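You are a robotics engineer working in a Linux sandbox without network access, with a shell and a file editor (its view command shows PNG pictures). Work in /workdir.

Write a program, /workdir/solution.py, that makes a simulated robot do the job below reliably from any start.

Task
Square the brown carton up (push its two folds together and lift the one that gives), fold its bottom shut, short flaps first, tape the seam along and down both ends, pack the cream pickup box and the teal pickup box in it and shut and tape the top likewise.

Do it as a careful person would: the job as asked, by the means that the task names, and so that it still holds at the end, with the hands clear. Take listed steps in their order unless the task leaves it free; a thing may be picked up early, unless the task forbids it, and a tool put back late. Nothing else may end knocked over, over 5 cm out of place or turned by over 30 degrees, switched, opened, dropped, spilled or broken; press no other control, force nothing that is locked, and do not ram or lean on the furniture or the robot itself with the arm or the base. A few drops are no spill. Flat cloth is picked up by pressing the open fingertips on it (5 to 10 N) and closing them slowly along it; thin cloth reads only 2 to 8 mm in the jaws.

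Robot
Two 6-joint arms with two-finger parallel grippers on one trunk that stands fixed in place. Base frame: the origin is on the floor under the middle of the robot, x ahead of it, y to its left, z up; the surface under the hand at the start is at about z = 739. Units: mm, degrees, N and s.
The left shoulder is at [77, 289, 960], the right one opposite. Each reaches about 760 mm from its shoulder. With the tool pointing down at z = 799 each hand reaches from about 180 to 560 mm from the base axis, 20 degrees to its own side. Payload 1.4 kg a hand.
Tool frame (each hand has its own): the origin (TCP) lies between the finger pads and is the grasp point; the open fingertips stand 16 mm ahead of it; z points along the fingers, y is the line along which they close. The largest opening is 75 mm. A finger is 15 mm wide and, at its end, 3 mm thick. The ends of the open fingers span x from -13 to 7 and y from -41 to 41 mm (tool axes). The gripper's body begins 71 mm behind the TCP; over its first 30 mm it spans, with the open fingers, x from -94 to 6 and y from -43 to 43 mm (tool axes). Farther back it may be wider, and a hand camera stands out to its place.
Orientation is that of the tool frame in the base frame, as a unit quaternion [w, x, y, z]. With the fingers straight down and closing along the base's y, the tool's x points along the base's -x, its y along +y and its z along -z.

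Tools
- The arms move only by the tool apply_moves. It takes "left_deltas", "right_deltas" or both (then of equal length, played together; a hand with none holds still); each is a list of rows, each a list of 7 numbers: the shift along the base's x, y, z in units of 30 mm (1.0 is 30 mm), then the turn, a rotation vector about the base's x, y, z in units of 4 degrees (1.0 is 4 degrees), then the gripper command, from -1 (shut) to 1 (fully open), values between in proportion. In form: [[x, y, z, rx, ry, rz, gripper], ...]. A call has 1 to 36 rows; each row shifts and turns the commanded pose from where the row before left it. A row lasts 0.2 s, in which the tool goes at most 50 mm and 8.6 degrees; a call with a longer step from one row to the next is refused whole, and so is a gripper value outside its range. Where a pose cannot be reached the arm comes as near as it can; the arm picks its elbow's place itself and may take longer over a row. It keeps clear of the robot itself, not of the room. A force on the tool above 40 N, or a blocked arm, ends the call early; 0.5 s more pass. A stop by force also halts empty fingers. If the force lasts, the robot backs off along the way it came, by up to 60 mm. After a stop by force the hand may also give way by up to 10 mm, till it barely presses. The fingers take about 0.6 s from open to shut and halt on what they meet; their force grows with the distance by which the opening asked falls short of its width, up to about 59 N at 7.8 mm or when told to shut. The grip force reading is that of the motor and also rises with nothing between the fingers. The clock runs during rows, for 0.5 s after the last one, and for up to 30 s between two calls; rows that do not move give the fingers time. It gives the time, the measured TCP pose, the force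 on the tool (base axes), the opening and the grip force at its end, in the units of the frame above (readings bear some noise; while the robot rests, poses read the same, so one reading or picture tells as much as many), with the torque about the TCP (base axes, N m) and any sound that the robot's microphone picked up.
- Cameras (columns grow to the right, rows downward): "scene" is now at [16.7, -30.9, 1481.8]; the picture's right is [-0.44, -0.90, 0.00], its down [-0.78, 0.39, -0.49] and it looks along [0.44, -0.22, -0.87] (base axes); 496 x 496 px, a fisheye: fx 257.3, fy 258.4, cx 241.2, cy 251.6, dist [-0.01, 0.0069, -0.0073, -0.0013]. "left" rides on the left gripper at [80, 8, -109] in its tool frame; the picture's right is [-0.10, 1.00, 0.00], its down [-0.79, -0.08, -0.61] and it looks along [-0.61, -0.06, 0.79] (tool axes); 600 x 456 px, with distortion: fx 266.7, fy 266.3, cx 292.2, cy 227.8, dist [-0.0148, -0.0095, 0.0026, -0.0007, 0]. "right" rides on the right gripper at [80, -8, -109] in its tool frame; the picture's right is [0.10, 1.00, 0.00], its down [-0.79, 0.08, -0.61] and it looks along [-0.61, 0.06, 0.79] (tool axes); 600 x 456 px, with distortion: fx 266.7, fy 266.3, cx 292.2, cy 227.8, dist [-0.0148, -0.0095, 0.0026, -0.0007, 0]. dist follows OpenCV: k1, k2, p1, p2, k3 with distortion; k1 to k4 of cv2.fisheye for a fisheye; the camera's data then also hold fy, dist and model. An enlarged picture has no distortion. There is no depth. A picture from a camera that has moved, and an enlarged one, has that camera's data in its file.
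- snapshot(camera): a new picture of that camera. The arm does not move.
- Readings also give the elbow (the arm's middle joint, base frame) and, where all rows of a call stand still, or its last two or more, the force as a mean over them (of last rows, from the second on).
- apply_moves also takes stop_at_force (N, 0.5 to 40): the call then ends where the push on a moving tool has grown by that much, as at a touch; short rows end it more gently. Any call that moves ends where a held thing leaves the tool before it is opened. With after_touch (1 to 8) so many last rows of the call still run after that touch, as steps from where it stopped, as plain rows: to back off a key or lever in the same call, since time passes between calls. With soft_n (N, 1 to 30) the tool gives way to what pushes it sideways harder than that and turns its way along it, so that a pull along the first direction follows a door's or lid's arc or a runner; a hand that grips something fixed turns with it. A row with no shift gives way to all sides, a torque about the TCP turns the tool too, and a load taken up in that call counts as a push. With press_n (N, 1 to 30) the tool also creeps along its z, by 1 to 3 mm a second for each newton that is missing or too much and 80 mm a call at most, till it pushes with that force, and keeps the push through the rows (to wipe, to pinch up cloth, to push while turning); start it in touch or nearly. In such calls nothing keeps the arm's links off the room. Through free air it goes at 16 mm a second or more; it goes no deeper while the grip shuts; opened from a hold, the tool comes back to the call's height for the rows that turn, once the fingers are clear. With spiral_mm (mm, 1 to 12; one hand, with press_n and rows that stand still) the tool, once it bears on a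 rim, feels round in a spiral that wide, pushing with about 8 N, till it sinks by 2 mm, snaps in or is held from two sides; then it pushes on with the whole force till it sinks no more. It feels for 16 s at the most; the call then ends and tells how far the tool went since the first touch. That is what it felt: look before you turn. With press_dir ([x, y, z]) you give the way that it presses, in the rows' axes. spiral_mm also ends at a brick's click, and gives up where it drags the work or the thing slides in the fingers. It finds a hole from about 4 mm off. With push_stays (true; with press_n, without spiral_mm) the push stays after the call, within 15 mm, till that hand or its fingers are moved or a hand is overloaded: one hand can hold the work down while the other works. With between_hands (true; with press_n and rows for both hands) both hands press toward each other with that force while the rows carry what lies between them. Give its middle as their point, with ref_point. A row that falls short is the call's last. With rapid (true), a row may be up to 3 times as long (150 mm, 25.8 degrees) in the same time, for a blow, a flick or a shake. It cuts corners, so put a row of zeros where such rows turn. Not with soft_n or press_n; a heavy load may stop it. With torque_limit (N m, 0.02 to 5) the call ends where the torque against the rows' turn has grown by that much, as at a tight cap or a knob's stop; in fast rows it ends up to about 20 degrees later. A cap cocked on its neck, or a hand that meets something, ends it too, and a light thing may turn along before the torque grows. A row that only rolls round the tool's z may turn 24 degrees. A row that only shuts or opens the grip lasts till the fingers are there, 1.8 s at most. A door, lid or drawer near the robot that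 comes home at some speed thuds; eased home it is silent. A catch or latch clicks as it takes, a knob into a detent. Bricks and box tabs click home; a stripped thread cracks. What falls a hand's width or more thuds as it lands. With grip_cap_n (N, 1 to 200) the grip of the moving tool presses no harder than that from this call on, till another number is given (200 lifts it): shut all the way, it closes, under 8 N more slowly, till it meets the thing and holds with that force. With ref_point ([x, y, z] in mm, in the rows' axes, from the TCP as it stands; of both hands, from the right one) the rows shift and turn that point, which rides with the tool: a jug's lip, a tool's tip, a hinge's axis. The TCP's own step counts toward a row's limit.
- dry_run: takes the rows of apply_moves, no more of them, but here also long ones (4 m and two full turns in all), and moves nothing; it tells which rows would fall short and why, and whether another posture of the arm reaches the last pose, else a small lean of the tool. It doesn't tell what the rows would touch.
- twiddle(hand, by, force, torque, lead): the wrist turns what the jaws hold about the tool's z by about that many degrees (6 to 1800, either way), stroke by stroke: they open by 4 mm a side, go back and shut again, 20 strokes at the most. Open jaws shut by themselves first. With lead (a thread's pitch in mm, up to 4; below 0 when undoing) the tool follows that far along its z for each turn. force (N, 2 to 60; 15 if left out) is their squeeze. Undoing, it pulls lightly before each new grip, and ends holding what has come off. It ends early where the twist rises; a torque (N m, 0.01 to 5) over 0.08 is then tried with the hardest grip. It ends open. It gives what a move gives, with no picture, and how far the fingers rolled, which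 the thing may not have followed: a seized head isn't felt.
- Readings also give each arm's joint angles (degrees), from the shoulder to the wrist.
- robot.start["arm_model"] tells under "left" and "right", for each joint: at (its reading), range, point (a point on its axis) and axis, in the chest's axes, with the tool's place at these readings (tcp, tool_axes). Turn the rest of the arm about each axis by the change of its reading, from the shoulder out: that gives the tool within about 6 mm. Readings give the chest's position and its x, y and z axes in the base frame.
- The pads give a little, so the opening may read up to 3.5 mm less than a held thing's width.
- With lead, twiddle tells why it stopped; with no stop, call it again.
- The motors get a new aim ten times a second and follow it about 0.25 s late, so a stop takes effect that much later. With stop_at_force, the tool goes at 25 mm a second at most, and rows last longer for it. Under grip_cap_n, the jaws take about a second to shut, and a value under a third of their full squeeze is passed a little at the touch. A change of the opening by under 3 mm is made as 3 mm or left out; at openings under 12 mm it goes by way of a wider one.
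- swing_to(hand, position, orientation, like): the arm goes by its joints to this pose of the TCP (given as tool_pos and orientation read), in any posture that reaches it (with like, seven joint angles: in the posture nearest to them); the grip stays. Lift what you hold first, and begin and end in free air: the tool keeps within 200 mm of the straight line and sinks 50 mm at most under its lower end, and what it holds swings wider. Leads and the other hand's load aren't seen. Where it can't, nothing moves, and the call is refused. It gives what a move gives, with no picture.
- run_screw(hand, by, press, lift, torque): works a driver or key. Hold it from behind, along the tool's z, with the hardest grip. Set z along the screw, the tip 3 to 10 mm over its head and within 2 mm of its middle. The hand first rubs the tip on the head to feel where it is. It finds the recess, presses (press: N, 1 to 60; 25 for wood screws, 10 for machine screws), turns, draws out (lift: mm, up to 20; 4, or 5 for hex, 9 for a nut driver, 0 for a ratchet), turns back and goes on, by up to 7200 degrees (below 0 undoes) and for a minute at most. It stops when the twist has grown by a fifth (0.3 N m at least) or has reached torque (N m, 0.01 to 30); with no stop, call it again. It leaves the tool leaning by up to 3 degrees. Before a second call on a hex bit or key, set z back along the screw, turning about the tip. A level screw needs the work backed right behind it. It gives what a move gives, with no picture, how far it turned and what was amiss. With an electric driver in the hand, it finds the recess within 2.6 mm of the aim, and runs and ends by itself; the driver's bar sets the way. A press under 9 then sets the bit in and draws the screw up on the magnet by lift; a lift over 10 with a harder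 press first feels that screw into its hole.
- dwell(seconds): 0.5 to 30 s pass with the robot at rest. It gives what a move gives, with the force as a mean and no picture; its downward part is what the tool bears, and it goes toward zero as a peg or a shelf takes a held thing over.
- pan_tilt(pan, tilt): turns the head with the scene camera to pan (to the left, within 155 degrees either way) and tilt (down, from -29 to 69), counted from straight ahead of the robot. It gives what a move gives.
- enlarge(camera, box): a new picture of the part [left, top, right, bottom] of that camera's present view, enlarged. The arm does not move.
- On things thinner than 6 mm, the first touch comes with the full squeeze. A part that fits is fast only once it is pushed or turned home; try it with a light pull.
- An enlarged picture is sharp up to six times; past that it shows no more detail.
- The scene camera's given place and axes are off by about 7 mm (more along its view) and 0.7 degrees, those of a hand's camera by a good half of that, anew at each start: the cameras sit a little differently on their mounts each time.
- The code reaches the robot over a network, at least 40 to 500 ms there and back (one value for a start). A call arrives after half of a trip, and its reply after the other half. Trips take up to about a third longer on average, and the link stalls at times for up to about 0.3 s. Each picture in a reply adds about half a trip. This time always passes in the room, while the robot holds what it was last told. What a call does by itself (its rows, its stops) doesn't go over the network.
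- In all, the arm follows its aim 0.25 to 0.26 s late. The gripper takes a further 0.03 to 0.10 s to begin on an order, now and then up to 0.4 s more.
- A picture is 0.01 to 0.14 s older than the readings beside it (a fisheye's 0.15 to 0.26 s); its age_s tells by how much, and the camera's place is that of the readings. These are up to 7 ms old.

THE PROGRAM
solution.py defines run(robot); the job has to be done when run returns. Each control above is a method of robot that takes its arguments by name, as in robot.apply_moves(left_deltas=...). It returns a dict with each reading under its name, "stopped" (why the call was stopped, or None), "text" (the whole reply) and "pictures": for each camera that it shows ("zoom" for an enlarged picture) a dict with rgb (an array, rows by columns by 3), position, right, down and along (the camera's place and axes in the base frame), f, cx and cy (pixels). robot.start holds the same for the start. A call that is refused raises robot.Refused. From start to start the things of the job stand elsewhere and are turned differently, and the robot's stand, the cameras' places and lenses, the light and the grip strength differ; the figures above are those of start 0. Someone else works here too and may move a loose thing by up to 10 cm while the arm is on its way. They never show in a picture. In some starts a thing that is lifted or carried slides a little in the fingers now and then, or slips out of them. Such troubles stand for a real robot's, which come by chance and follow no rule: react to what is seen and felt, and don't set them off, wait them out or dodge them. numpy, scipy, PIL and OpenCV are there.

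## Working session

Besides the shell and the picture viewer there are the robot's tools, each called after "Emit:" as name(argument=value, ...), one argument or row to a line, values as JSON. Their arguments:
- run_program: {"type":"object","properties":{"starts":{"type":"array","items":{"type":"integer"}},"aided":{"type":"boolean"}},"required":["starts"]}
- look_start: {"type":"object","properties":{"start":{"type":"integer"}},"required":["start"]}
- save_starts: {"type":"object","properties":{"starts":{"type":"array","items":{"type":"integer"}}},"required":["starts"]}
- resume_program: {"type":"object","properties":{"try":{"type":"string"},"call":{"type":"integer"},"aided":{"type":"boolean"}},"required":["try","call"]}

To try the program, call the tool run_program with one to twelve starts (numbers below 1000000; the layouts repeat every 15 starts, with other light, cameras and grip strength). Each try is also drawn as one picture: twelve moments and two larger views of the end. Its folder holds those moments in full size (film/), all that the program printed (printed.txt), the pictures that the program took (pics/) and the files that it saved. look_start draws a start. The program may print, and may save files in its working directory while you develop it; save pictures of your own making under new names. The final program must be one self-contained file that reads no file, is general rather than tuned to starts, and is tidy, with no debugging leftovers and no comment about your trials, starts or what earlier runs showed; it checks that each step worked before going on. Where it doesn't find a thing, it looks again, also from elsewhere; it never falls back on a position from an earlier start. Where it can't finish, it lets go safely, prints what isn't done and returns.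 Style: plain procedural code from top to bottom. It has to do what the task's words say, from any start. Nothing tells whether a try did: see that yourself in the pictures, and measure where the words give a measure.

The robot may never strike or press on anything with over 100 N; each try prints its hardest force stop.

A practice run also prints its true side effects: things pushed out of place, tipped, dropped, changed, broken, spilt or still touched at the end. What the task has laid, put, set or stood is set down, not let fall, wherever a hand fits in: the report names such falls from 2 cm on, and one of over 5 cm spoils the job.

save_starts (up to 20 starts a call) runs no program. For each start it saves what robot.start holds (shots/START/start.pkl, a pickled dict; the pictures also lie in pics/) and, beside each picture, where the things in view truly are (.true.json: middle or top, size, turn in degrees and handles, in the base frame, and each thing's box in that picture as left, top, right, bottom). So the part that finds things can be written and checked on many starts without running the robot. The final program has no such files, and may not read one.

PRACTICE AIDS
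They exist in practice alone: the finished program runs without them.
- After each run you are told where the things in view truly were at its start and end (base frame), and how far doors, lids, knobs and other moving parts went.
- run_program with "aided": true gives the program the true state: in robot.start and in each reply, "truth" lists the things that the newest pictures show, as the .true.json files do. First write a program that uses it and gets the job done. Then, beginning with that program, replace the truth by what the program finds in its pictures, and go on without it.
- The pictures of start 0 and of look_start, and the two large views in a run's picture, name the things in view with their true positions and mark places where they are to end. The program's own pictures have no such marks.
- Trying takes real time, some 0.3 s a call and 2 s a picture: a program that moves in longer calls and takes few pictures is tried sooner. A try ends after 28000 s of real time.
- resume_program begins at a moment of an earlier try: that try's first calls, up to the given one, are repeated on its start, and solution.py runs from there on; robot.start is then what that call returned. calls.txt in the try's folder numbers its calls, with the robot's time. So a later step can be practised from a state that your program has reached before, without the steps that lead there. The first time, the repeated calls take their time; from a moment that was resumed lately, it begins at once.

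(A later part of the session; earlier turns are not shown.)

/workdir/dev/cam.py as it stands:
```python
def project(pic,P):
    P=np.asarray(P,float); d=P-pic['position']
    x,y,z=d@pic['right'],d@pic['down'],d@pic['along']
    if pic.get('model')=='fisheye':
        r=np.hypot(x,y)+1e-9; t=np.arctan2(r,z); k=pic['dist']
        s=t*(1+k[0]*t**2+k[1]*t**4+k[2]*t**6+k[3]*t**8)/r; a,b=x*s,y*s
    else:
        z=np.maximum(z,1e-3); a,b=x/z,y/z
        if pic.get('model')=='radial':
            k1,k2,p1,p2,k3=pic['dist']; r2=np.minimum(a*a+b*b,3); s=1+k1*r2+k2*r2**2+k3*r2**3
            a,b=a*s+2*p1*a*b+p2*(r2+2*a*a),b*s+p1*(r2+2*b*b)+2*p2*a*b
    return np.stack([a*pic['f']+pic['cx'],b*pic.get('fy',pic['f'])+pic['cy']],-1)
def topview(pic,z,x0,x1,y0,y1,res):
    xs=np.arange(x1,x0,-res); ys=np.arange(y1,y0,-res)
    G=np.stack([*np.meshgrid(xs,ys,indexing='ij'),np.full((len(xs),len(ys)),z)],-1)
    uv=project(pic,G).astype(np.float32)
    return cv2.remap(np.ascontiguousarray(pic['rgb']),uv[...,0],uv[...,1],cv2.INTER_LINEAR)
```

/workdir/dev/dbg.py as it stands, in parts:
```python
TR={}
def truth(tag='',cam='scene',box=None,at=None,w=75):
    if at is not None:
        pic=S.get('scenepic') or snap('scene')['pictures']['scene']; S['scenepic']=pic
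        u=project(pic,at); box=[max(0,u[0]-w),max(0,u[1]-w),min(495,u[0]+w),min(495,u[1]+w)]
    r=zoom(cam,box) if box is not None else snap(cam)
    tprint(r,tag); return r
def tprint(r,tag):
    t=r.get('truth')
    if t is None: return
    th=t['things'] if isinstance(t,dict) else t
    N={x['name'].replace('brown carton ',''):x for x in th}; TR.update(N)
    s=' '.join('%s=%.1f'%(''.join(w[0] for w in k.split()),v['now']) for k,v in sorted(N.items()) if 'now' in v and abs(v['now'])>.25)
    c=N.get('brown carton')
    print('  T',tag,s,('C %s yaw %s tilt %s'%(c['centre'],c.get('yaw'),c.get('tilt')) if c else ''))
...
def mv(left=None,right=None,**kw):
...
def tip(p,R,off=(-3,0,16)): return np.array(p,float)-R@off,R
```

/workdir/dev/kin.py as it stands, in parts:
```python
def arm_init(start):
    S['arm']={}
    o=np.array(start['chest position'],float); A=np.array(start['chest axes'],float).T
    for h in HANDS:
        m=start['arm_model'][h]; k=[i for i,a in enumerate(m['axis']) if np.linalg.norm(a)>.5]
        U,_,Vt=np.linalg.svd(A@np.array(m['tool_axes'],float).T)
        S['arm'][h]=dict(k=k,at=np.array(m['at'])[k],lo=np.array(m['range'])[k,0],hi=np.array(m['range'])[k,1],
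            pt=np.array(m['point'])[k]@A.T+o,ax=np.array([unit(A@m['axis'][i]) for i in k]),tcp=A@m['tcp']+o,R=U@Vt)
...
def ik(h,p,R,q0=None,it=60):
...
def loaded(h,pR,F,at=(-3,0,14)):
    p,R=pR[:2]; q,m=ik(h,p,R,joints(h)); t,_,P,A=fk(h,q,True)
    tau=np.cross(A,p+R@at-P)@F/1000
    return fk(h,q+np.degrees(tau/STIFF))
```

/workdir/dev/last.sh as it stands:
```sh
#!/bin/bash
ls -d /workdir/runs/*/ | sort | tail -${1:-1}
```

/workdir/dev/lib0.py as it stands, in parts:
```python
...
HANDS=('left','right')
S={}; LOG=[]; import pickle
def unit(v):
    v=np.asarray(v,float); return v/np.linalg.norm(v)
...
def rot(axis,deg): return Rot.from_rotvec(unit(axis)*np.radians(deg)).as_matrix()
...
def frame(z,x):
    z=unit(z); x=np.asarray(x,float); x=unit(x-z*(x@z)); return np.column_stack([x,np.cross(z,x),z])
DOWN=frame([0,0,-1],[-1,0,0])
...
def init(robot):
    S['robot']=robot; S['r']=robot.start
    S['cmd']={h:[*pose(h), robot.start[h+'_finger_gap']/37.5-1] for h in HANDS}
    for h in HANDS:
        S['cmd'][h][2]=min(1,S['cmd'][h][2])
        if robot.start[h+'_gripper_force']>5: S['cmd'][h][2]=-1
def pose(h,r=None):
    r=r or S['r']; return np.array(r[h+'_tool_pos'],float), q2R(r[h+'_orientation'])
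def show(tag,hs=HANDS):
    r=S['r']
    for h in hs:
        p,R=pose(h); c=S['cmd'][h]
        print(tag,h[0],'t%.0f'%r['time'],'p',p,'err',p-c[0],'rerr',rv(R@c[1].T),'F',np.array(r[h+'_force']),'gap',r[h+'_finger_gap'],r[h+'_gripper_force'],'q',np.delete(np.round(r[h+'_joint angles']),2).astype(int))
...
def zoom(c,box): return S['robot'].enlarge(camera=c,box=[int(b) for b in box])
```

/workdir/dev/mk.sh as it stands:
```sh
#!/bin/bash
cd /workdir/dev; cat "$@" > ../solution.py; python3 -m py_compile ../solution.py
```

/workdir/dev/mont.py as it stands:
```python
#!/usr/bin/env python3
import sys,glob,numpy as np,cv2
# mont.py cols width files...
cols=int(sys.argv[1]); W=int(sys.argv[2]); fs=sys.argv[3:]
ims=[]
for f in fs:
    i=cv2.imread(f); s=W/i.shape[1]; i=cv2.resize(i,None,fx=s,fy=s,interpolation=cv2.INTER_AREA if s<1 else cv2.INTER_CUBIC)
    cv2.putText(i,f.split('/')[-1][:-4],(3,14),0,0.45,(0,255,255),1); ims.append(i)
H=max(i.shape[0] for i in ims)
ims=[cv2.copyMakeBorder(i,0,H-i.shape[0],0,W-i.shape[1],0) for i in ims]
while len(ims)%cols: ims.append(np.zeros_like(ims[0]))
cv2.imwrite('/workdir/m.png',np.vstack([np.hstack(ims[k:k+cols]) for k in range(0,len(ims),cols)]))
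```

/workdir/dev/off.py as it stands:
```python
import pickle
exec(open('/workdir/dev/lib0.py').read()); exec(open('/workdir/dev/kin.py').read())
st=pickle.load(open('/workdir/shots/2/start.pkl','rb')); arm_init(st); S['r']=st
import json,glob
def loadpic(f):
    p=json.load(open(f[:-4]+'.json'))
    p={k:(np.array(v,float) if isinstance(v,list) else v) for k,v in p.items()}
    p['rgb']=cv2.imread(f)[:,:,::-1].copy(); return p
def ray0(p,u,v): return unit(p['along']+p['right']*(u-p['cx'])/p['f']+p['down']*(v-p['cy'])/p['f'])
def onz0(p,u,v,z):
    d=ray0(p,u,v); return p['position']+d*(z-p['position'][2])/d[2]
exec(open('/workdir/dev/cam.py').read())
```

Emit:
run_program(
  starts=[7],
  aided=true,
)

```text
start 7: the program ran to its end; ended at 64 s after 52 calls; force stops 0; side effects: none; picture: runs/008_start7/film.png
truly, at the start (base frame, mm): cream pickup box middle [253.0, -195.0, 755.0], turned -36.0 degrees; brown carton inside top [299.0, 141.0, 811.0], turned -77.0 degrees; teal pickup box middle [374.0, -220.0, 755.0], turned -57.0 degrees; brown carton left wall middle [331.0, 179.0, 746.0], turned to 2.0 degrees (shut 90.0, open 0.0); brown carton left bottom flap middle [255.0, 162.0, 746.0], turned to 0.0 degrees (shut 90.0, open 0.0); brown carton front bottom flap middle [258.0, 132.0, 740.0], turned to 0.0 degrees (shut 90.0, open 0.0); brown carton left top flap middle [406.0, 197.0, 746.0], turned to 0.0 degrees (shut 90.0, open 0.0); brown carton front top flap middle [417.0, 168.0, 740.0], turned to 0.0 degrees (shut 90.0, open 0.0); brown carton back wall middle [369.0, 14.0, 748.0], turned to 178.0 degrees (shut 90.0, open 0.0); brown carton back bottom flap middle [290.0, -5.0, 748.0], turned to 0.0 degrees (shut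 90.0, open 0.0); brown carton back top flap middle [449.0, 32.0, 748.0], turned to 0.0 degrees (shut 90.0, open 0.0); carton leaflet middle [648.0, -24.0, 871.0], turned -101.0 degrees; red tape gun middle [413.0, 458.0, 767.0], turned -29.0 degrees; green jack plug middle [481.0, -459.0, 780.0], turned -93.0 degrees
truly, at the end (base frame, mm): brown carton middle [296.0, 320.0, 740.0], turned -74.0 degrees; cream pickup box middle [253.0, -195.0, 755.0], turned -36.0 degrees; brown carton inside top [258.0, 309.0, 811.0], turned -74.0 degrees; teal pickup box middle [374.0, -220.0, 755.0], turned -57.0 degrees; brown carton left wall middle [288.0, 349.0, 746.0], turned to 2.0 degrees (shut 90.0, open 0.0); brown carton left top flap middle [362.0, 370.0, 746.0], turned to 0.1 degrees (shut 90.0, open 0.0); brown carton front top flap middle [374.0, 342.0, 740.0], turned to 0.1 degrees (shut 90.0, open 0.0); brown carton left bottom flap middle [213.0, 327.0, 746.0], turned to -0.1 degrees (shut 90.0, open 0.0); brown carton front bottom flap middle [218.0, 297.0, 740.0], turned to 0.4 degrees (shut 90.0, open 0.0); brown carton right wall middle [343.0, 156.0, 742.0], turned to 2.0 degrees (shut 90.0, open 0.0); brown carton right bottom flap middle [268.0, 135.0, 742.0], turned to 0.2 degrees (shut 90.0, open 0.0); red tape gun middle [422.0, 458.0, 767.0], turned -35.0 degrees; brown carton right top flap middle [417.0, 178.0, 742.0], turned to 0.0 degrees (shut 90.0, open 0.0); brown carton back wall middle [334.0, 185.0, 748.0], turned to 178.0 degrees (shut 90.0, open 0.0); brown carton back bottom flap middle [256.0, 163.0, 748.0], turned to 0.1 degrees (shut 90.0, open 0.0); brown carton back top flap middle [412.0, 208.0, 748.0], turned to -0.0 degrees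 (shut 90.0, open 0.0)
truly, parts that move: brown carton left wall turns from 90 (shut) to 0 (open) degrees: 2 at the start, 2 to 2 on the way, 2 at the end; brown carton left bottom flap turns from 90 (shut) to 0 (open) degrees: 0 at the start, -0.1 to 0 on the way, -0.1 at the end; brown carton front bottom flap turns from 90 (shut) to 0 (open) degrees: 0 at the start, 0 to 0.4 on the way, 0.4 at the end; brown carton left top flap turns from 90 (shut) to 0 (open) degrees: 0 at the start, 0 to 0.1 on the way, 0.1 at the end; brown carton front top flap turns from 90 (shut) to 0 (open) degrees: 0 at the start, 0 to 0.1 on the way, 0.1 at the end; brown carton back wall turns from 90 (shut) to 0 (open) degrees: 178 at the start, 178 to 178 on the way, 178 at the end; brown carton back bottom flap turns from 90 (shut) to 0 (open) degrees: 0 at the start, 0 to 0.1 on the way, 0.1 at the end; brown carton back top flap turns from 90 (shut) to 0 (open) degrees: 0 at the start, 0 to 0 on the way, -0 at the end
  T s bw=178.0 lw=2.0 
  T 0 bw=178.0 lw=2.0 
42 0 15 0 0 [(1, -15), (4, 15)]  T  bw=178.0 lw=2.0 C [338.0, 148.0, 740.0] yaw -77.0 tilt 0
42 0 15 0 25 [(1, -14), (17, 12)]  T  bw=178.0 lw=2.0 C [338.0, 147.0, 744.0] yaw -77.0 tilt 2
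42 0 30 0 25 [(3, -31), (24, 30)]  T  bw=178.0 lw=2.0 C [338.0, 147.0, 746.0] yaw -77.0 tilt 3
42 0 30 25 25 [(23, -28), (24, 28)]  T  bw=178.0 lw=2.0 C [345.0, 150.0, 759.0] yaw -79.0 tilt 1
STOP stopped in row 3 (right hand): the arm was blocked; the commanded pose is now the measured one
42 0 30 25 0 [(51, 0), (19, 0)]  T  bw=178.0 fbf=0.4 lw=2.0 
  T rel bw=178.0 fbf=0.4 lw=2.0 C [324.0, 276.0, 740.0] yaw -76.0 tilt 0
42 55 15 0 0 [(33, 0), (30, -1)]  T  bw=178.0 fbf=0.4 lw=2.0 C [321.0, 280.0, 740.0] yaw -77.0 tilt 0
42 55 15 0 25 [(33, -2), (51, 0)]  T  bw=178.0 fbf=0.4 lw=2.0 C [321.0, 280.0, 740.0] yaw -77.0 tilt 0
42 55 30 0 25 [(68, 0), (78, 1)]  T  bw=178.0 fbf=0.4 lw=2.0 C [321.0, 280.0, 740.0] yaw -77.0 tilt 0
42 55 30 25 25 [(88, 0), (78, 1)]  T  bw=178.0 fbf=0.4 lw=2.0 C [321.0, 280.0, 740.0] yaw -77.0 tilt 0
42 55 30 25 0 [(88, 0), (66, 0)]  T  bw=178.0 fbf=0.4 lw=2.0 C [321.0, 280.0, 740.0] yaw -77.0 tilt 0
  T rel bw=178.0 fbf=0.4 lw=2.0 C [321.0, 280.0, 740.0] yaw -77.0 tilt 0
25 12 15 0 0 [(25, -1), (30, 1)]  T  bw=178.0 fbf=0.4 lw=2.0 C [296.0, 320.0, 740.0] yaw -74.0 tilt 0
25 12 15 0 25 [(25, -1), (47, 0)]  T  bw=178.0 fbf=0.4 lw=2.0 C [296.0, 320.0, 740.0] yaw -74.0 tilt 0
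25 12 30 0 25 [(63, 0), (97, 1)]  T  bw=178.0 fbf=0.4 lw=2.0 C [296.0, 320.0, 740.0] yaw -74.0 tilt 0
25 12 30 25 25 [(83, -1), (97, -1)]  T  bw=178.0 fbf=0.4 lw=2.0 C [296.0, 320.0, 740.0] yaw -74.0 tilt 0
25 12 30 25 0 [(83, -1), (96, 2)]  T  bw=178.0 fbf=0.4 lw=2.0 C [296.0, 320.0, 740.0] yaw -74.0 tilt 0
  T rel bw=178.0 fbf=0.4 lw=2.0 C [296.0, 320.0, 740.0] yaw -74.0 tilt 0
```

```bash
cd /workdir
cd dev; cat > e1.py <<'E'
def run(robot):
    init(robot); arm_init(robot.start); tprint(robot.start,'s')
    robot.pan_tilt(pan=5,tilt=62)
    mv(left=([300,330,950],DOWN,-1),right=([300,-330,950],DOWN,-1))
    truth('0')
    zt=TR['cream pickup box']['foot_top_z'][0]
    for tl,tr,zl,zr in [(42,5,-3,1),(42,50,-3,4),(42,50,-3,7)]:
        yaw=TR['inside']['yaw']; e=rot(Z,yaw)@X; a=np.cross(Z,e)
        c=(np.array(TR['inside']['top'])+e*70+a*40); c[2]=zt
        Rl=rot(a,-tl)@rot(Z,yaw+90)@DOWN; Rr=rot(a,tr)@rot(Z,yaw+90)@DOWN
        L=c-e*170+Z*zl; Rp=c+e*170+Z*zr
        mv(left=tip(L-e*15+Z*30,Rl),right=tip(Rp+e*15+Z*30,Rr))
        mv(left=tip(L-e*15-Z*3,Rl),right=tip(Rp+e*15-Z*3,Rr),v=40)
        mv(left=loaded('left',tip(L-e*3,Rl),e*4-Z*4),right=loaded('right',tip(Rp+e*3,Rr),-e*4),v=30)
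        for F,ul,ur in [(20,0,0),(33,0,0),(33,0,20),(33,0,20)]:
            mv(left=loaded('left',tip(L-e*3+Z*ul,Rl),e*F-Z*8),right=loaded('right',tip(Rp+e*3+Z*ur,Rr),-e*F),v=40,hold=3)
            r=S['r']; print(tl,tr,F,ul,ur,[(round((pose(h)[0]+pose(h)[1]@[-3,0,16])[2]-zt),round(r[h+'_force']@e)) for h in HANDS],end='')
            truth('',at=c,w=90)
            if S['r']['stopped'] or TR['left wall']['now']>4: return
        zoom('left',[240,160,360,250]); zoom('right',[230,160,350,250])
        mv(left=loaded('left',tip(L-e*3,Rl),e*4),right=loaded('right',tip(Rp+e*3,Rr),-e*4),v=40)
        mv(left=tip(L-e*25+Z*5,Rl),right=tip(Rp+e*25+Z*5,Rr),v=40)
        truth('rel',at=c,w=90)
E
./mk.sh lib0.py kin.py cam.py dbg.py e1.py
```

```text
(no output)
```

Emit:
run_program(
  starts=[7],
  aided=true,
)

```text
start 7: the program ran to its end; ended at 16 s after 11 calls; force stops 0; side effects: carton is still touched; carton back is still touched; picture: runs/009_start7/film.png
truly, at the start (base frame, mm): cream pickup box middle [253.0, -195.0, 755.0], turned -36.0 degrees; brown carton inside top [299.0, 141.0, 811.0], turned -77.0 degrees; teal pickup box middle [374.0, -220.0, 755.0], turned -57.0 degrees; brown carton left wall middle [331.0, 179.0, 746.0], turned to 2.0 degrees (shut 90.0, open 0.0); brown carton left bottom flap middle [255.0, 162.0, 746.0], turned to 0.0 degrees (shut 90.0, open 0.0); brown carton front bottom flap middle [258.0, 132.0, 740.0], turned to 0.0 degrees (shut 90.0, open 0.0); brown carton left top flap middle [406.0, 197.0, 746.0], turned to 0.0 degrees (shut 90.0, open 0.0); brown carton front top flap middle [417.0, 168.0, 740.0], turned to 0.0 degrees (shut 90.0, open 0.0); brown carton back wall middle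 [369.0, 14.0, 748.0], turned to 178.0 degrees (shut 90.0, open 0.0); brown carton back bottom flap middle [290.0, -5.0, 748.0], turned to 0.0 degrees (shut 90.0, open 0.0); brown carton back top flap middle [449.0, 32.0, 748.0], turned to 0.0 degrees (shut 90.0, open 0.0); carton leaflet middle [648.0, -24.0, 871.0], turned -101.0 degrees; red tape gun middle [413.0, 458.0, 767.0], turned -29.0 degrees; green jack plug middle [481.0, -459.0, 780.0], turned -93.0 degrees
truly, at the end (base frame, mm): brown carton middle [350.0, 152.0, 740.0], turned -85.0 degrees; cream pickup box middle [253.0, -195.0, 755.0], turned -36.0 degrees; brown carton inside top [311.0, 149.0, 812.0], turned -85.0 degrees; teal pickup box middle [374.0, -220.0, 755.0], turned -57.0 degrees; brown carton right wall middle [364.0, -17.0, 742.0], turned to 2.0 degrees (shut 90.0, open 0.0); brown carton left wall middle [347.0, 182.0, 747.0], turned to 2.0 degrees (shut 90.0, open 0.0); brown carton left bottom flap middle [270.0, 176.0, 747.0], turned to 0.0 degrees (shut 90.0, open 0.0); brown carton back wall middle [362.0, 13.0, 748.0], turned to 178.0 degrees (shut 90.0, open 0.0); brown carton right bottom flap middle [287.0, -24.0, 742.0], turned to -0.0 degrees (shut 90.0, open 0.0); brown carton back top flap middle [443.0, 20.0, 748.0], turned to 0.0 degrees (shut 90.0, open 0.0); brown carton front bottom flap middle [269.0, 146.0, 740.0], turned to 0.0 degrees (shut 90.0, open 0.0); brown carton left top flap middle [425.0, 189.0, 747.0], turned to 0.0 degrees (shut 90.0, open 0.0); brown carton back bottom flap middle [281.0, 6.0, 748.0], turned to 0.0 degrees (shut 90.0, open 0.0); brown carton front top flap middle [431.0, 159.0, 740.0], turned to 0.0 degrees (shut 90.0, open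 0.0); red tape gun middle [413.0, 458.0, 767.0], turned -29.0 degrees; carton leaflet middle [648.0, -24.0, 871.0], turned -101.0 degrees
truly, parts that move: brown carton left wall turns from 90 (shut) to 0 (open) degrees: 2 at the start, 2 to 2.3 on the way, 2 at the end; brown carton left bottom flap turns from 90 (shut) to 0 (open) degrees: 0 at the start, 0 to 0 on the way, 0 at the end; brown carton front bottom flap turns from 90 (shut) to 0 (open) degrees: 0 at the start, 0 to 0 on the way, 0 at the end; brown carton left top flap turns from 90 (shut) to 0 (open) degrees: 0 at the start, 0 to 0 on the way, 0 at the end; brown carton front top flap turns from 90 (shut) to 0 (open) degrees: 0 at the start, 0 to 0 on the way, 0 at the end; brown carton back wall turns from 90 (shut) to 0 (open) degrees: 178 at the start, 177.7 to 178 on the way, 178 at the end; brown carton back bottom flap turns from 90 (shut) to 0 (open) degrees: 0 at the start, 0 to 0 on the way, 0 at the end; brown carton back top flap turns from 90 (shut) to 0 (open) degrees: 0 at the start, 0 to 0 on the way, 0 at the end
  T s bw=178.0 lw=2.0 
  T 0 bw=178.0 lw=2.0 
42 5 20 0 0 [(-4, -20), (5, 19)]  T  bw=177.7 lw=2.3 C [339.0, 152.0, 740.0] yaw -78.0 tilt 0
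STOP stopped in row 12 (right hand): the arm was blocked; the commanded pose is now the measured one
42 5 33 0 0 [(-4, -1), (3, 0)]  T  bw=178.0 lw=2.0 C [350.0, 152.0, 740.0] yaw -85.0 tilt 0
```

```bash
cd /workdir/dev; sed -i 's/\[(20,0,0),(33,0,0),(33,0,20),(33,0,20)\]/[(12,0,0),(20,0,0),(20,0,15),(20,0,30),(26,0,30)]/' e1.py; ./mk.sh lib0.py kin.py cam.py dbg.py e1.py
```

```text
(no output)
```

Emit:
run_program(
  starts=[7],
  aided=true,
)

```text
start 7: the program ran to its end; ended at 18 s after 15 calls; force stops 0; side effects: carton is still touched; carton right is still touched; carton back is still touched; picture: runs/010_start7/film.png
truly, at the start (base frame, mm): cream pickup box middle [253.0, -195.0, 755.0], turned -36.0 degrees; brown carton inside top [299.0, 141.0, 811.0], turned -77.0 degrees; teal pickup box middle [374.0, -220.0, 755.0], turned -57.0 degrees; brown carton left wall middle [331.0, 179.0, 746.0], turned to 2.0 degrees (shut 90.0, open 0.0); brown carton left bottom flap middle [255.0, 162.0, 746.0], turned to 0.0 degrees (shut 90.0, open 0.0); brown carton front bottom flap middle [258.0, 132.0, 740.0], turned to 0.0 degrees (shut 90.0, open 0.0); brown carton left top flap middle [406.0, 197.0, 746.0], turned to 0.0 degrees (shut 90.0, open 0.0); brown carton front top flap middle [417.0, 168.0, 740.0], turned to 0.0 degrees (shut 90.0, open 0.0); brown carton back wall middle [369.0, 14.0, 748.0], turned to 178.0 degrees (shut 90.0, open 0.0); brown carton back bottom flap middle [290.0, -5.0, 748.0], turned to 0.0 degrees (shut 90.0, open 0.0); brown carton back top flap middle [449.0, 32.0, 748.0], turned to 0.0 degrees (shut 90.0, open 0.0); carton leaflet middle [648.0, -24.0, 871.0], turned -101.0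 degrees; red tape gun middle [413.0, 458.0, 767.0], turned -29.0 degrees; green jack plug middle [481.0, -459.0, 780.0], turned -93.0 degrees
truly, at the end (base frame, mm): brown carton middle [339.0, 151.0, 740.0], turned -78.0 degrees; cream pickup box middle [253.0, -195.0, 755.0], turned -36.0 degrees; brown carton inside top [300.0, 143.0, 811.0], turned -78.0 degrees; teal pickup box middle [374.0, -220.0, 755.0], turned -57.0 degrees; brown carton right wall middle [373.0, -15.0, 753.0], turned to 10.8 degrees (shut 90.0, open 0.0); brown carton left wall middle [332.0, 182.0, 757.0], turned to 10.8 degrees (shut 90.0, open 0.0); brown carton back wall middle [367.0, 16.0, 770.0], turned to 169.2 degrees (shut 90.0, open 0.0); brown carton right bottom flap middle [297.0, -31.0, 753.0], turned to -0.0 degrees (shut 90.0, open 0.0); brown carton left top flap middle [408.0, 197.0, 757.0], turned to 0.0 degrees (shut 90.0, open 0.0); brown carton left bottom flap middle [257.0, 166.0, 757.0], turned to 0.0 degrees (shut 90.0, open 0.0); brown carton back top flap middle [446.0, 33.0, 770.0], turned to 0.0 degrees (shut 90.0, open 0.0); brown carton back bottom flap middle [287.0, 0.0, 770.0], turned to 0.0 degrees (shut 90.0, open 0.0); brown carton front top flap middle [419.0, 167.0, 740.0], turned to 0.1 degrees (shut 90.0, open 0.0); brown carton front bottom flap middle [259.0, 134.0, 740.0], turned to 0.0 degrees (shut 90.0, open 0.0); red tape gun middle [413.0, 458.0, 767.0], turned -29.0 degrees; carton leaflet middle [648.0, -24.0, 871.0], turned -101.0 degrees
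truly, parts that move: brown carton left wall turns from 90 (shut) to 0 (open) degrees: 2 at the start, 2 to 10.8 on the way, 10.8 at the end; brown carton left bottom flap turns from 90 (shut) to 0 (open) degrees: 0 at the start, 0 to 0 on the way, 0 at the end; brown carton front bottom flap turns from 90 (shut) to 0 (open) degrees: 0 at the start, 0 to 0 on the way, 0 at the end; brown carton left top flap turns from 90 (shut) to 0 (open) degrees: 0 at the start, 0 to 0 on the way, 0 at the end; brown carton front top flap turns from 90 (shut) to 0 (open) degrees: 0 at the start, 0 to 0.1 on the way, 0.1 at the end; brown carton back wall turns from 90 (shut) to 0 (open) degrees: 178 at the start, 169.2 to 178 on the way, 169.2 at the end; brown carton back bottom flap turns from 90 (shut) to 0 (open) degrees: 0 at the start, 0 to 0 on the way, 0 at the end; brown carton back top flap turns from 90 (shut) to 0 (open) degrees: 0 at the start, 0 to 0 on the way, 0 at the end
  T s bw=178.0 lw=2.0 
  T 0 bw=178.0 lw=2.0 
42 5 12 0 0 [(-5, -12), (5, 12)]  T  bw=178.0 lw=2.0 C [338.0, 153.0, 740.0] yaw -78.0 tilt 0
42 5 20 0 0 [(-4, -20), (5, 17)]  T  bw=177.9 lw=2.1 C [339.0, 152.0, 740.0] yaw -78.0 tilt 0
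42 5 20 0 15 [(-4, -17), (10, 17)]  T  bw=176.4 lw=3.6 C [339.0, 152.0, 740.0] yaw -78.0 tilt 0
42 5 20 0 30 [(-4, -16), (27, 16)]  T  bw=169.2 lw=10.8 C [339.0, 151.0, 740.0] yaw -78.0 tilt 0
```

```bash
cd /workdir
cd dev; cat > e1.py <<'E'
def tp(h): p,R=pose(h); return p+R@[-3,0,16]
def run(robot):
    init(robot); arm_init(robot.start); tprint(robot.start,'s')
    robot.pan_tilt(pan=5,tilt=62)
    mv(left=([300,330,950],DOWN,-1),right=([300,-330,950],DOWN,-1))
    zt=TR['cream pickup box']['foot_top_z'][0]
    tl,tr,zl,zr=42,5,-3,1
    yaw=TR['inside']['yaw']; e=rot(Z,yaw)@X; a=np.cross(Z,e)
    c=(np.array(TR['inside']['top'])+e*70+a*40); c[2]=zt
    Rl=rot(a,-tl)@rot(Z,yaw+90)@DOWN; Rr=rot(a,tr)@rot(Z,yaw+90)@DOWN
    L=c-e*170+Z*zl; Rp=c+e*170+Z*zr
    mv(left=tip(L-e*15+Z*30,Rl),right=tip(Rp+e*15+Z*30,Rr))
    mv(left=tip(L-e*15-Z*3,Rl),right=tip(Rp+e*15-Z*3,Rr),v=40)
    mv(left=loaded('left',tip(L-e*3,Rl),e*4-Z*4),right=loaded('right',tip(Rp+e*3,Rr),-e*4),v=30)
    for F,ur in [(20,0),(20,30)]:
        mv(left=loaded('left',tip(L-e*3,Rl),e*F-Z*8),right=loaded('right',tip(Rp+e*3+Z*ur,Rr),-e*F),v=30,hold=1)
    truth('',at=c,w=90)
    piv=Rp-e*140
    def arc(th,F,r=140): return loaded('right',tip(piv+rot(a,-th)@e*r+e*3-Z*min(20,th/3),rot(a,min(th/2,45))@Rr),-e*F)
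    for th,F in ((20,12),(35,6),(50,3),(70,0),(90,0)):
        mv(left=loaded('left',tip(L-e*3,Rl),e*(F+2)-Z*5),right=arc(th,F),v=60)
    for th in (90,105,120):
        mv(right=arc(th,0),v=60); show('th%d'%th,['right']); truth('th',at=c,w=90)
        mv(right=(S['cmd']['right'][0]+e*100,),v=80)
        truth('rel',at=c,w=90)
    robot.dwell(seconds=10); truth('wait',at=c,w=90)
E
./mk.sh lib0.py kin.py cam.py dbg.py e1.py
```

```text
(no output)
```

Emit:
run_program(
  starts=[7],
  aided=true,
)

```text
start 7: the program ran to its end; ended at 45 s after 28 calls; force stops 0; side effects: carton is still touched; picture: runs/011_start7/film.png
truly, at the start (base frame, mm): cream pickup box middle [253.0, -195.0, 755.0], turned -36.0 degrees; brown carton inside top [299.0, 141.0, 811.0], turned -77.0 degrees; teal pickup box middle [374.0, -220.0, 755.0], turned -57.0 degrees; brown carton left wall middle [331.0, 179.0, 746.0], turned to 2.0 degrees (shut 90.0, open 0.0); brown carton left bottom flap middle [255.0, 162.0, 746.0], turned to 0.0 degrees (shut 90.0, open 0.0); brown carton front bottom flap middle [258.0, 132.0, 740.0], turned to 0.0 degrees (shut 90.0, open 0.0); brown carton left top flap middle [406.0, 197.0, 746.0], turned to 0.0 degrees (shut 90.0, open 0.0); brown carton front top flap middle [417.0, 168.0, 740.0], turned to 0.0 degrees (shut 90.0, open 0.0); brown carton back wall middle [369.0, 14.0, 748.0], turned to 178.0 degrees (shut 90.0, open 0.0); brown carton back bottom flap middle [290.0, -5.0, 748.0], turned to 0.0 degrees (shut 90.0, open 0.0); brown carton back top flap middle [449.0, 32.0, 748.0], turned to 0.0 degrees (shut 90.0, open 0.0); carton leaflet middle [648.0, -24.0, 871.0], turned -101.0 degrees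; red tape gun middle [413.0, 458.0, 767.0], turned -29.0 degrees; green jack plug middle [481.0, -459.0, 780.0], turned -93.0 degrees
truly, at the end (base frame, mm): brown carton middle [338.0, 151.0, 740.0], turned -79.0 degrees; cream pickup box middle [253.0, -195.0, 755.0], turned -36.0 degrees; brown carton inside top [299.0, 144.0, 811.0], turned -79.0 degrees; teal pickup box middle [374.0, -220.0, 755.0], turned -57.0 degrees; brown carton back wall middle [362.0, 31.0, 811.0], turned to 151.4 degrees (shut 90.0, open 0.0); brown carton right wall middle [370.0, -8.0, 773.0], turned to 28.6 degrees (shut 90.0, open 0.0); brown carton left wall middle [330.0, 190.0, 777.0], turned to 28.6 degrees (shut 90.0, open 0.0); brown carton back top flap middle [442.0, 47.0, 811.0], turned to 0.0 degrees (shut 90.0, open 0.0); brown carton back bottom flap middle [282.0, 15.0, 811.0], turned to 0.0 degrees (shut 90.0, open 0.0); brown carton right top flap middle [445.0, 7.0, 773.0], turned to -0.0 degrees (shut 90.0, open 0.0); brown carton right bottom flap middle [294.0, -23.0, 773.0], turned to -0.0 degrees (shut 90.0, open 0.0); brown carton left top flap middle [406.0, 205.0, 777.0], turned to 0.0 degrees (shut 90.0, open 0.0); brown carton left bottom flap middle [254.0, 175.0, 777.0], turned to 0.0 degrees (shut 90.0, open 0.0); brown carton front top flap middle [418.0, 167.0, 740.0], turned to 0.0 degrees (shut 90.0, open 0.0); brown carton front bottom flap middle [258.0, 136.0, 740.0], turned to -0.0 degrees (shut 90.0, open 0.0); red tape gun middle [413.0, 458.0, 767.0], turned -29.0 degrees
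truly, parts that move: brown carton left wall turns from 90 (shut) to 0 (open) degrees: 2 at the start, 2 to 71.3 on the way, 28.6 at the end; brown carton left bottom flap turns from 90 (shut) to 0 (open) degrees: 0 at the start, 0 to 0 on the way, 0 at the end; brown carton front bottom flap turns from 90 (shut) to 0 (open) degrees: 0 at the start, 0 to 0 on the way, -0 at the end; brown carton left top flap turns from 90 (shut) to 0 (open) degrees: 0 at the start, 0 to 0 on the way, 0 at the end; brown carton front top flap turns from 90 (shut) to 0 (open) degrees: 0 at the start, 0 to 0 on the way, 0 at the end; brown carton back wall turns from 90 (shut) to 0 (open) degrees: 178 at the start, 108.7 to 178 on the way, 151.4 at the end; brown carton back bottom flap turns from 90 (shut) to 0 (open) degrees: 0 at the start, 0 to 0 on the way, 0 at the end; brown carton back top flap turns from 90 (shut) to 0 (open) degrees: 0 at the start, 0 to 0 on the way, 0 at the end
  T s bw=178.0 lw=2.0 
  T  bw=170.0 lw=10.0 C [338.0, 150.0, 740.0] yaw -79.0 tilt 0
th90 r t22 p [362.1  37.1 877. ] err [1.2 0.1 7.7] rerr [ 0.7 -0.1 -0.2] F [-0.4 -1.7  1.5] gap 0.0 39.2 q [31 38 92 29 43 27]
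  T th bw=122.3 lw=57.7 rw=57.7 
  T rel bw=151.4 lw=28.6 C [338.0, 151.0, 740.0] yaw -79.0 tilt 0
th105 r t27 p [351.6  71.8 869.9] err [-1.2 -0.5  5.4] rerr [0.3 0.2 0.2] F [-1.3 -1.5  0. ] gap 0.0 39.3 q [35 41 91 24 44 32]
  T th bw=151.4 lw=28.6 C [338.0, 151.0, 740.0] yaw -79.0 tilt 0
  T rel bw=151.4 lw=28.6 C [338.0, 151.0, 740.0] yaw -79.0 tilt 0
th120 r t32 p [343.  105.  854.5] err [-2.2 -0.2  4. ] rerr [0.3 0.3 0.3] F [-1.3 -0.9  0.6] gap 0.0 38.8 q [39 44 89 19 46 37]
  T th bw=151.4 lw=28.6 C [338.0, 151.0, 740.0] yaw -79.0 tilt 0
  T rel bw=151.4 lw=28.6 C [338.0, 151.0, 740.0] yaw -79.0 tilt 0
  T wait bw=151.4 lw=28.6 C [338.0, 151.0, 740.0] yaw -79.0 tilt 0
```

```bash
cd /workdir; dev/mont.py 4 400 $(ls $(dev/last.sh)pics/*zoom.png | sed -n '2p;3p;6p;7p')
```

```text
(no output)
```

View /workdir/m.png

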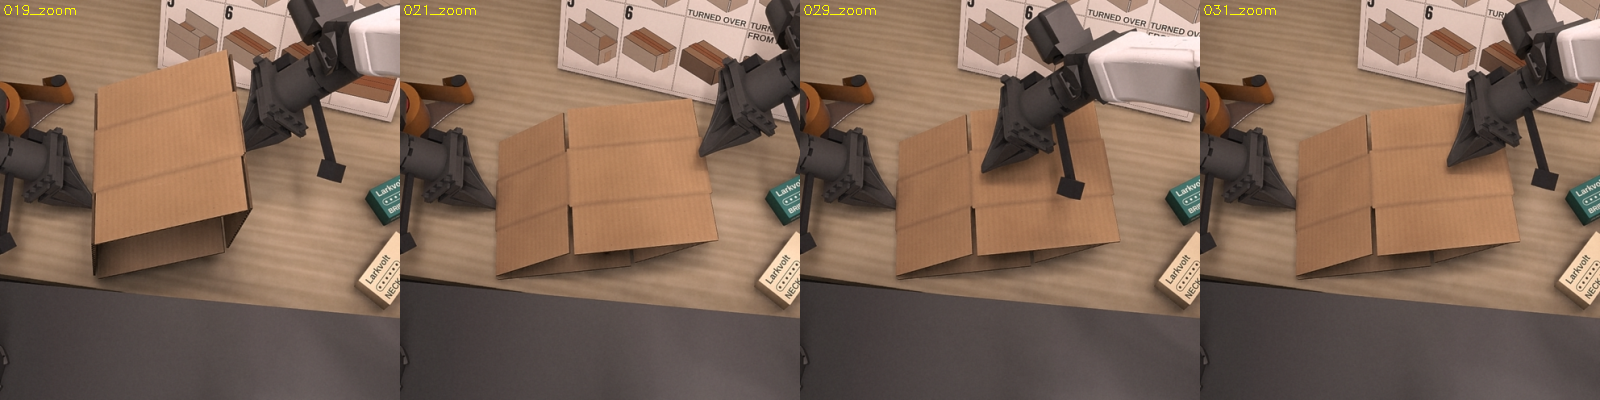

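```bash
cd /workdir
cd dev; cat >> dbg.py <<'E'
def tp(h): p,R=pose(h); return p+R@[-3,0,16]
def lookat(h,cam,target,roll=0):
    cam=np.array(cam,float); d=unit(np.array(target)-cam); C=rot(d,roll)@frame(d,-Z)
    R=C@rot(Y,37.6+15)
    return cam-R@[80,8 if h=='left' else -8,-109],R
def zat(h,P,w=50):
    p,R=pose(h); sg=1 if h=='left' else -1
    pic=dict(position=p+R@[80,8*sg,-109],right=R@[-.1*sg,1,0],down=R@[-.79,-.08*sg,-.61],along=R@[-.61,-.06*sg,.79],f=266.7,cx=292,cy=228)
    u=np.clip(project(pic,P),[w,w*.76],[599-w,455-w*.76]); return zoom(h,[u[0]-w,u[1]-w*.76,u[0]+w,u[1]+w*.76])
E
cat > e2.py <<'E'
BETA=28
RT=frame([np.sin(np.radians(BETA)),0,-np.cos(np.radians(BETA))],[-1,0,0])   # tool in gun frame
PT=np.array([35,0,-8.]); ROLLER=np.array([233,-33,0.])
def gunpose(roller,s,lean):
    s=unit(s); v=np.cross(Z,s); G=rot(v,lean)@np.column_stack([-Z,-s,v])
    return np.array(roller,float)+G@(PT-ROLLER),G@RT
def gprint(tag):
    g=TR.get('red tape gun'); p,R=pose('left'); G=R@RT.T
    print(tag,'gun',g['centre'],g['yaw'],g['tilt'],g['foot_top_z'],'h',G.T@(g['handles'][0]-p)+PT,'c',G.T@(g['centre']-p)+PT,'F',S['r']['left_force'],S['r']['left_moment'],S['r']['left_finger_gap'],'roller',p+G@(ROLLER-PT))
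def run(robot):
    init(robot); arm_init(robot.start); tprint(robot.start,'s')
    g=TR['red tape gun']; zt=g['foot_top_z'][0]; G=rot(Z,g['yaw']); p=g['handles'][0]+G@PT; R=G@RT
    mv(left=(p+Z*90,R,.4),right=([330,-300,950],DOWN,1))
    mv(left=(p-Z*3,R),v=60); show('down',['left'])
    mv(left=(None,None,-1)); show('grip',['left']); truth('',cam='left'); gprint('grip')
    mv(left=(p+Z*150,R),v=80); show('up',['left']); truth('',cam='left'); gprint('up')
    A=np.array([280,-40,zt+12.])
    mv(left=gunpose(A+Z*80+Y*100,Y,20)); mv(left=gunpose(A+Z*30,Y,20),right=([420,-170,860],rot(Z,115)@rot(Y,-15)@DOWN)); show('work')
    def look(tag):
        tprint(zat('right',A+Y*50+Z*30,150),''); gprint(tag)
    look('above')
    mv(left=gunpose(A-Z*12,Y,20),v=30); show('press',['left']); look('press')
    mv(left=gunpose(A-Z*12+Y*60,Y,20),v=30); look('roll')
    mv(left=gunpose(A-Z*12+Y*100,Y,20),v=30); look('roll')
    mv(left=gunpose(A+Z*25+Y*150,Y,20),v=30); look('lift')
    mv(left=gunpose(A+Z*25+Y*150,Y,-15),v=30); look('tilt')
    mv(left=gunpose(A+Z*45+Y*150,Y,-35),v=30); look('tilt')
    mv(left=gunpose(A+Z*100+Y*150,Y,-35),v=30); look('up')
E
./mk.sh lib0.py kin.py cam.py dbg.py e2.py; python3 - <<'E'
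exec(open('/workdir/dev/off.py').read()); exec(open('/workdir/dev/e2.py').read())
A=np.array([280,-40,745.])
for P,l in [(A+Z*80+Y*100,20),(A,20),(A+Y*150,20),(A+Y*150+Z*45,-35),(A+Y*150+Z*100,-35)]:
    p,R=gunpose(P,Y,l); print(p,R[:,2],ik('left',p,R))
print(ik('right',np.array([420,-170,860]),rot(Z,115)@rot(Y,-15)@DOWN))
E
```

```text
[ 288.    96.7 1022.3] [ 0.9 -0.2 -0.4] (array([  72.3,  -24.2,  148.4,   12.2,  142.4, -117.8]), np.float64(0.15753993746800177))
[288.   -3.3 942.3] [ 0.9 -0.2 -0.4] (array([  78.2,   12. ,  137.4,   -6.8,  146.3, -110.2]), np.float64(7.810659942463445))
[288.  146.7 942.3] [ 0.9 -0.2 -0.4] (array([  66.6,  -23.7,  170.9,  -15.6,  138.3, -124.1]), np.float64(-6.07412767473447))
[288.  -30.6 933.3] [ 0.9  0.3 -0.4] (array([  80.3,   34.7,  103. ,   59.2,  156.3, -110.1]), np.float64(7.904125429792742))
[288.  -30.6 988.3] [ 0.9  0.3 -0.4] (array([  80.3,   29. ,   98.1,   69.8,  156.3, -110.1]), np.float64(7.8984566137778955))
(array([ 19.8,  28.8,  94.8,  57.8,  75.1, -95.4]), np.float64(22.637229089471248))
```

```bash
cd /workdir/dev; sed -i 's/A=np.array(\[280,-40,zt+12.\])/A=np.array([235,-50,zt+12.]); Y=unit([.55,.83,0])/' e2.py; ./mk.sh lib0.py kin.py cam.py dbg.py e2.py; python3 - <<'E'
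exec(open('/workdir/dev/off.py').read()); exec(open('/workdir/dev/e2.py').read())
A=np.array([235,-50,745.]); Y=unit([.55,.83,0])
for P,l in [(A+Z*80+Y*100,20),(A,20),(A+Y*150,20),(A+Y*150+Z*45,-35),(A+Y*150+Z*100,-35)]:
    p,R=gunpose(P,Y,l); print(p,R[:,2],ik('left',p,R))
E
```

```text
[ 317.2   59.5 1022.3] [ 0.6 -0.6 -0.4] (array([  47.6,  -30.8,  156.6,   -9.7,   93.4, -155.9]), np.float64(-37.92934788066776))
[261.9 -23.8 942.3] [ 0.6 -0.6 -0.4] (array([  72.5,    1. ,  158.6,  -40.3,  115.5, -144.1]), np.float64(-26.059243134985792))
[344.8 101.2 942.3] [ 0.6 -0.6 -0.4] (array([  31.9,  -11.2,  170. ,  -42. ,   79.3, -162.9]), np.float64(-44.916694286245644))
[246.9 -46.6 933.3] [ 0.9 -0.3 -0.4] (array([  82.7,   11. ,  145.4,  -20.5,  147.6, -177.3]), np.float64(-59.3203652123546))
[246.9 -46.6 988.3] [ 0.9 -0.3 -0.4] (array([  82.7,    0.2,  140.2,   -4.5,  147.6, -177.3]), np.float64(-59.32249199963351))
```

Emit:
run_program(
  starts=[13],
  aided=true,
)

```text
start 13: the program ran to its end; ended at 33 s after 23 calls; force stops 0; side effects: tape gun is still touched; picture: runs/012_start13/film.png
truly, at the start (base frame, mm): brown carton middle [457.0, 133.0, 735.0], turned -88.0 degrees; cream pickup box middle [262.0, -175.0, 751.0], turned 126.0 degrees; brown carton inside top [417.0, 132.0, 807.0], turned -88.0 degrees; teal pickup box middle [430.0, -233.0, 751.0], turned -36.0 degrees; red tape gun middle [407.0, 404.0, 762.0], turned -18.0 degrees; brown carton right bottom flap middle [384.0, -39.0, 737.0], turned to -0.0 degrees (shut 90.0, open 0.0); brown carton back bottom flap middle [380.0, -9.0, 744.0], turned to 0.0 degrees (shut 90.0, open 0.0); brown carton right wall middle [462.0, -37.0, 737.0], turned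 to 2.0 degrees (shut 90.0, open 0.0); brown carton back wall middle [461.0, -7.0, 744.0], turned to 178.0 degrees (shut 90.0, open 0.0); brown carton back top flap middle [542.0, -5.0, 744.0], turned to 0.0 degrees (shut 90.0, open 0.0); green jack plug middle [517.0, -456.0, 775.0], turned -88.0 degrees; brown carton front bottom flap middle [376.0, 131.0, 735.0], turned to 0.0 degrees (shut 90.0, open 0.0); yellow jack plug middle [519.0, -516.0, 775.0], turned -88.0 degrees; brown carton left bottom flap middle [379.0, 161.0, 741.0], turned to 0.0 degrees (shut 90.0, open 0.0); brown carton left wall middle [456.0, 163.0, 741.0], turned to 2.0 degrees (shut 90.0, open 0.0); brown carton front top flap middle [538.0, 135.0, 735.0], turned to 0.0 degrees (shut 90.0, open 0.0)
truly, at the end (base frame, mm): brown carton middle [457.0, 133.0, 735.0], turned -88.0 degrees; cream pickup box middle [262.0, -175.0, 751.0], turned 126.0 degrees; brown carton inside top [417.0, 132.0, 807.0], turned -88.0 degrees; teal pickup box middle [430.0, -233.0, 751.0], turned -36.0 degrees; red tape gun middle [282.0, 81.0, 896.0], turned -109.0 degrees; brown carton right bottom flap middle [384.0, -39.0, 737.0], turned to -0.0 degrees (shut 90.0, open 0.0); brown carton right wall middle [462.0, -37.0, 737.0], turned to 2.0 degrees (shut 90.0, open 0.0); brown carton back bottom flap middle [380.0, -9.0, 744.0], turned to 0.0 degrees (shut 90.0, open 0.0); brown carton back wall middle [461.0, -7.0, 744.0], turned to 178.0 degrees (shut 90.0, open 0.0); brown carton left bottom flap middle [379.0, 161.0, 741.0], turned to 0.0 degrees (shut 90.0, open 0.0); brown carton front bottom flap middle [376.0, 131.0, 735.0], turned to 0.0 degrees (shut 90.0, open 0.0); brown carton right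 top flap middle [539.0, -35.0, 737.0], turned to -0.0 degrees (shut 90.0, open 0.0); brown carton back top flap middle [542.0, -5.0, 744.0], turned to 0.0 degrees (shut 90.0, open 0.0); brown carton left wall middle [456.0, 163.0, 741.0], turned to 2.0 degrees (shut 90.0, open 0.0); brown carton left top flap middle [534.0, 165.0, 741.0], turned to 0.0 degrees (shut 90.0, open 0.0); green jack plug middle [517.0, -456.0, 775.0], turned -88.0 degrees
truly, parts that move: brown carton right bottom flap turns from 90 (shut) to 0 (open) degrees: -0 at the start, -0 to -0 on the way, -0 at the end; brown carton back bottom flap turns from 90 (shut) to 0 (open) degrees: 0 at the start, 0 to 0 on the way, 0 at the end; brown carton right wall turns from 90 (shut) to 0 (open) degrees: 2 at the start, 2 to 2 on the way, 2 at the end; brown carton back wall turns from 90 (shut) to 0 (open) degrees: 178 at the start, 178 to 178 on the way, 178 at the end; brown carton back top flap turns from 90 (shut) to 0 (open) degrees: 0 at the start, 0 to 0 on the way, 0 at the end; brown carton front bottom flap turns from 90 (shut) to 0 (open) degrees: 0 at the start, 0 to 0 on the way, 0 at the end; brown carton left bottom flap turns from 90 (shut) to 0 (open) degrees: 0 at the start, 0 to 0 on the way, 0 at the end; brown carton left wall turns from 90 (shut) to 0 (open) degrees: 2 at the start, 2 to 2 on the way, 2 at the end
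 3, 6 at its end (1 is at the shoulder); short by 8.0 mm and 1.0 degrees)
  T  bw=178.0 lw=2.0 rw=2.0 C [457.0, 133.0, 735.0] yaw -88.0 tilt 0
lift gun [307.0, 91.0, 882.0] -107.0 79 [726.0, 1038.0] h [ 0.5 -0.8 -3. ] c [94.  13.1 -1.5] F [1.6, -0.5, -0.9] [-0.14, -0.01, 0.02] 21.6 roller [275.9  24.6 755.3]
!!! reach left [328.3  76.2 963.7] [  43.2  -19.3  166.3  -29.5   93.3 -165.6] -47.58199834742189
!!! reach left [311.7  51.3 960. ] [  53.8  -15.6  164.5  -29.6  106.7 -168. ] -50.005611998624886
!!! reach left [295.2  26.3 956.4] [  63.2  -10.3  161.2  -28.7  118.8 -170.2] -52.20847505367789
!!! reach left [278.6   1.3 952.7] [  71.1   -4.4  156.7  -26.4  129.4 -172.2] -54.17109913048202
  !! left hand out of reach, approached as far as the arm can: row 5 (row 5: joint 3, 6 at its end (1 is at the shoulder); short by 4.0 mm and 2.0 degrees)
  T  bw=178.0 lw=2.0 rw=2.0 C [457.0, 133.0, 735.0] yaw -88.0 tilt 0
tilt gun [299.0, 74.0, 886.0] -102.0 84 [727.0, 1045.0] h [-1.2 -1.4 -3.3] c [92.6 12.  -2. ] F [-0.4, 1.2, 1.6] [-0.12, 0.07, -0.04] 21.6 roller [278.9  12.6 753.5]
!!! reach left [270.7 -10.6 947.9] [  74.5   -0.4  154.3  -25.7  134.4 -173.6] -55.60060203151696
!!! reach left [262.7 -22.6 943. ] [  77.5    3.4  151.6  -24.5  139.1 -175. ] -56.95396285255504
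!!! reach left [254.8 -34.6 938.1] [  80.3    7.3  148.7  -22.8  143.5 -176.2] -58.22296374280526
!!! reach left [246.9 -46.6 933.3] [  82.7   11.   145.4  -20.6  147.6 -177.4] -59.39372357386392
  !! left hand out of reach, approached as far as the arm can: row 3 (row 3: joint 6 at its end (1 is at the shoulder); short by 4.0 mm and 2.0 degrees)
  T  bw=178.0 lw=2.0 rw=2.0 C [457.0, 133.0, 735.0] yaw -88.0 tilt 0
tilt gun [296.0, 63.0, 887.0] -98.0 87 [727.0, 1047.0] h [-1.4 -0.9 -3.1] c [92.5 12.2 -2.3] F [-0.2, 1.0, 1.9] [-0.16, 0.07, -0.02] 21.6 roller [282.5   3.6 752.5]
!!! reach left [246.9 -46.6 947. ] [  82.7    8.   144.4  -16.5  147.6 -177.4] -59.391332576715456
!!! reach left [246.9 -46.6 960.8] [  82.7    5.1  143.2  -12.4  147.6 -177.4] -59.39304671184556
!!! reach left [246.9 -46.6 974.5] [  82.7    2.6  141.8   -8.5  147.6 -177.4] -59.39301273541085
!!! reach left [246.9 -46.6 988.3] [  82.7    0.2  140.2   -4.5  147.6 -177.4] -59.392987954884035
  T  bw=178.0 lw=2.0 rw=2.0 C [457.0, 133.0, 735.0] yaw -88.0 tilt 0
up gun [282.0, 81.0, 896.0] -109.0 81 [729.0, 1062.0] h [ 0.5 -0.5 -2.6] c [94.  12.2 -0.8] F [0.0, -1.1, -5.6] [0.18, -0.15, 0.04] 21.6 roller [258.7  45.8 756. ]
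```

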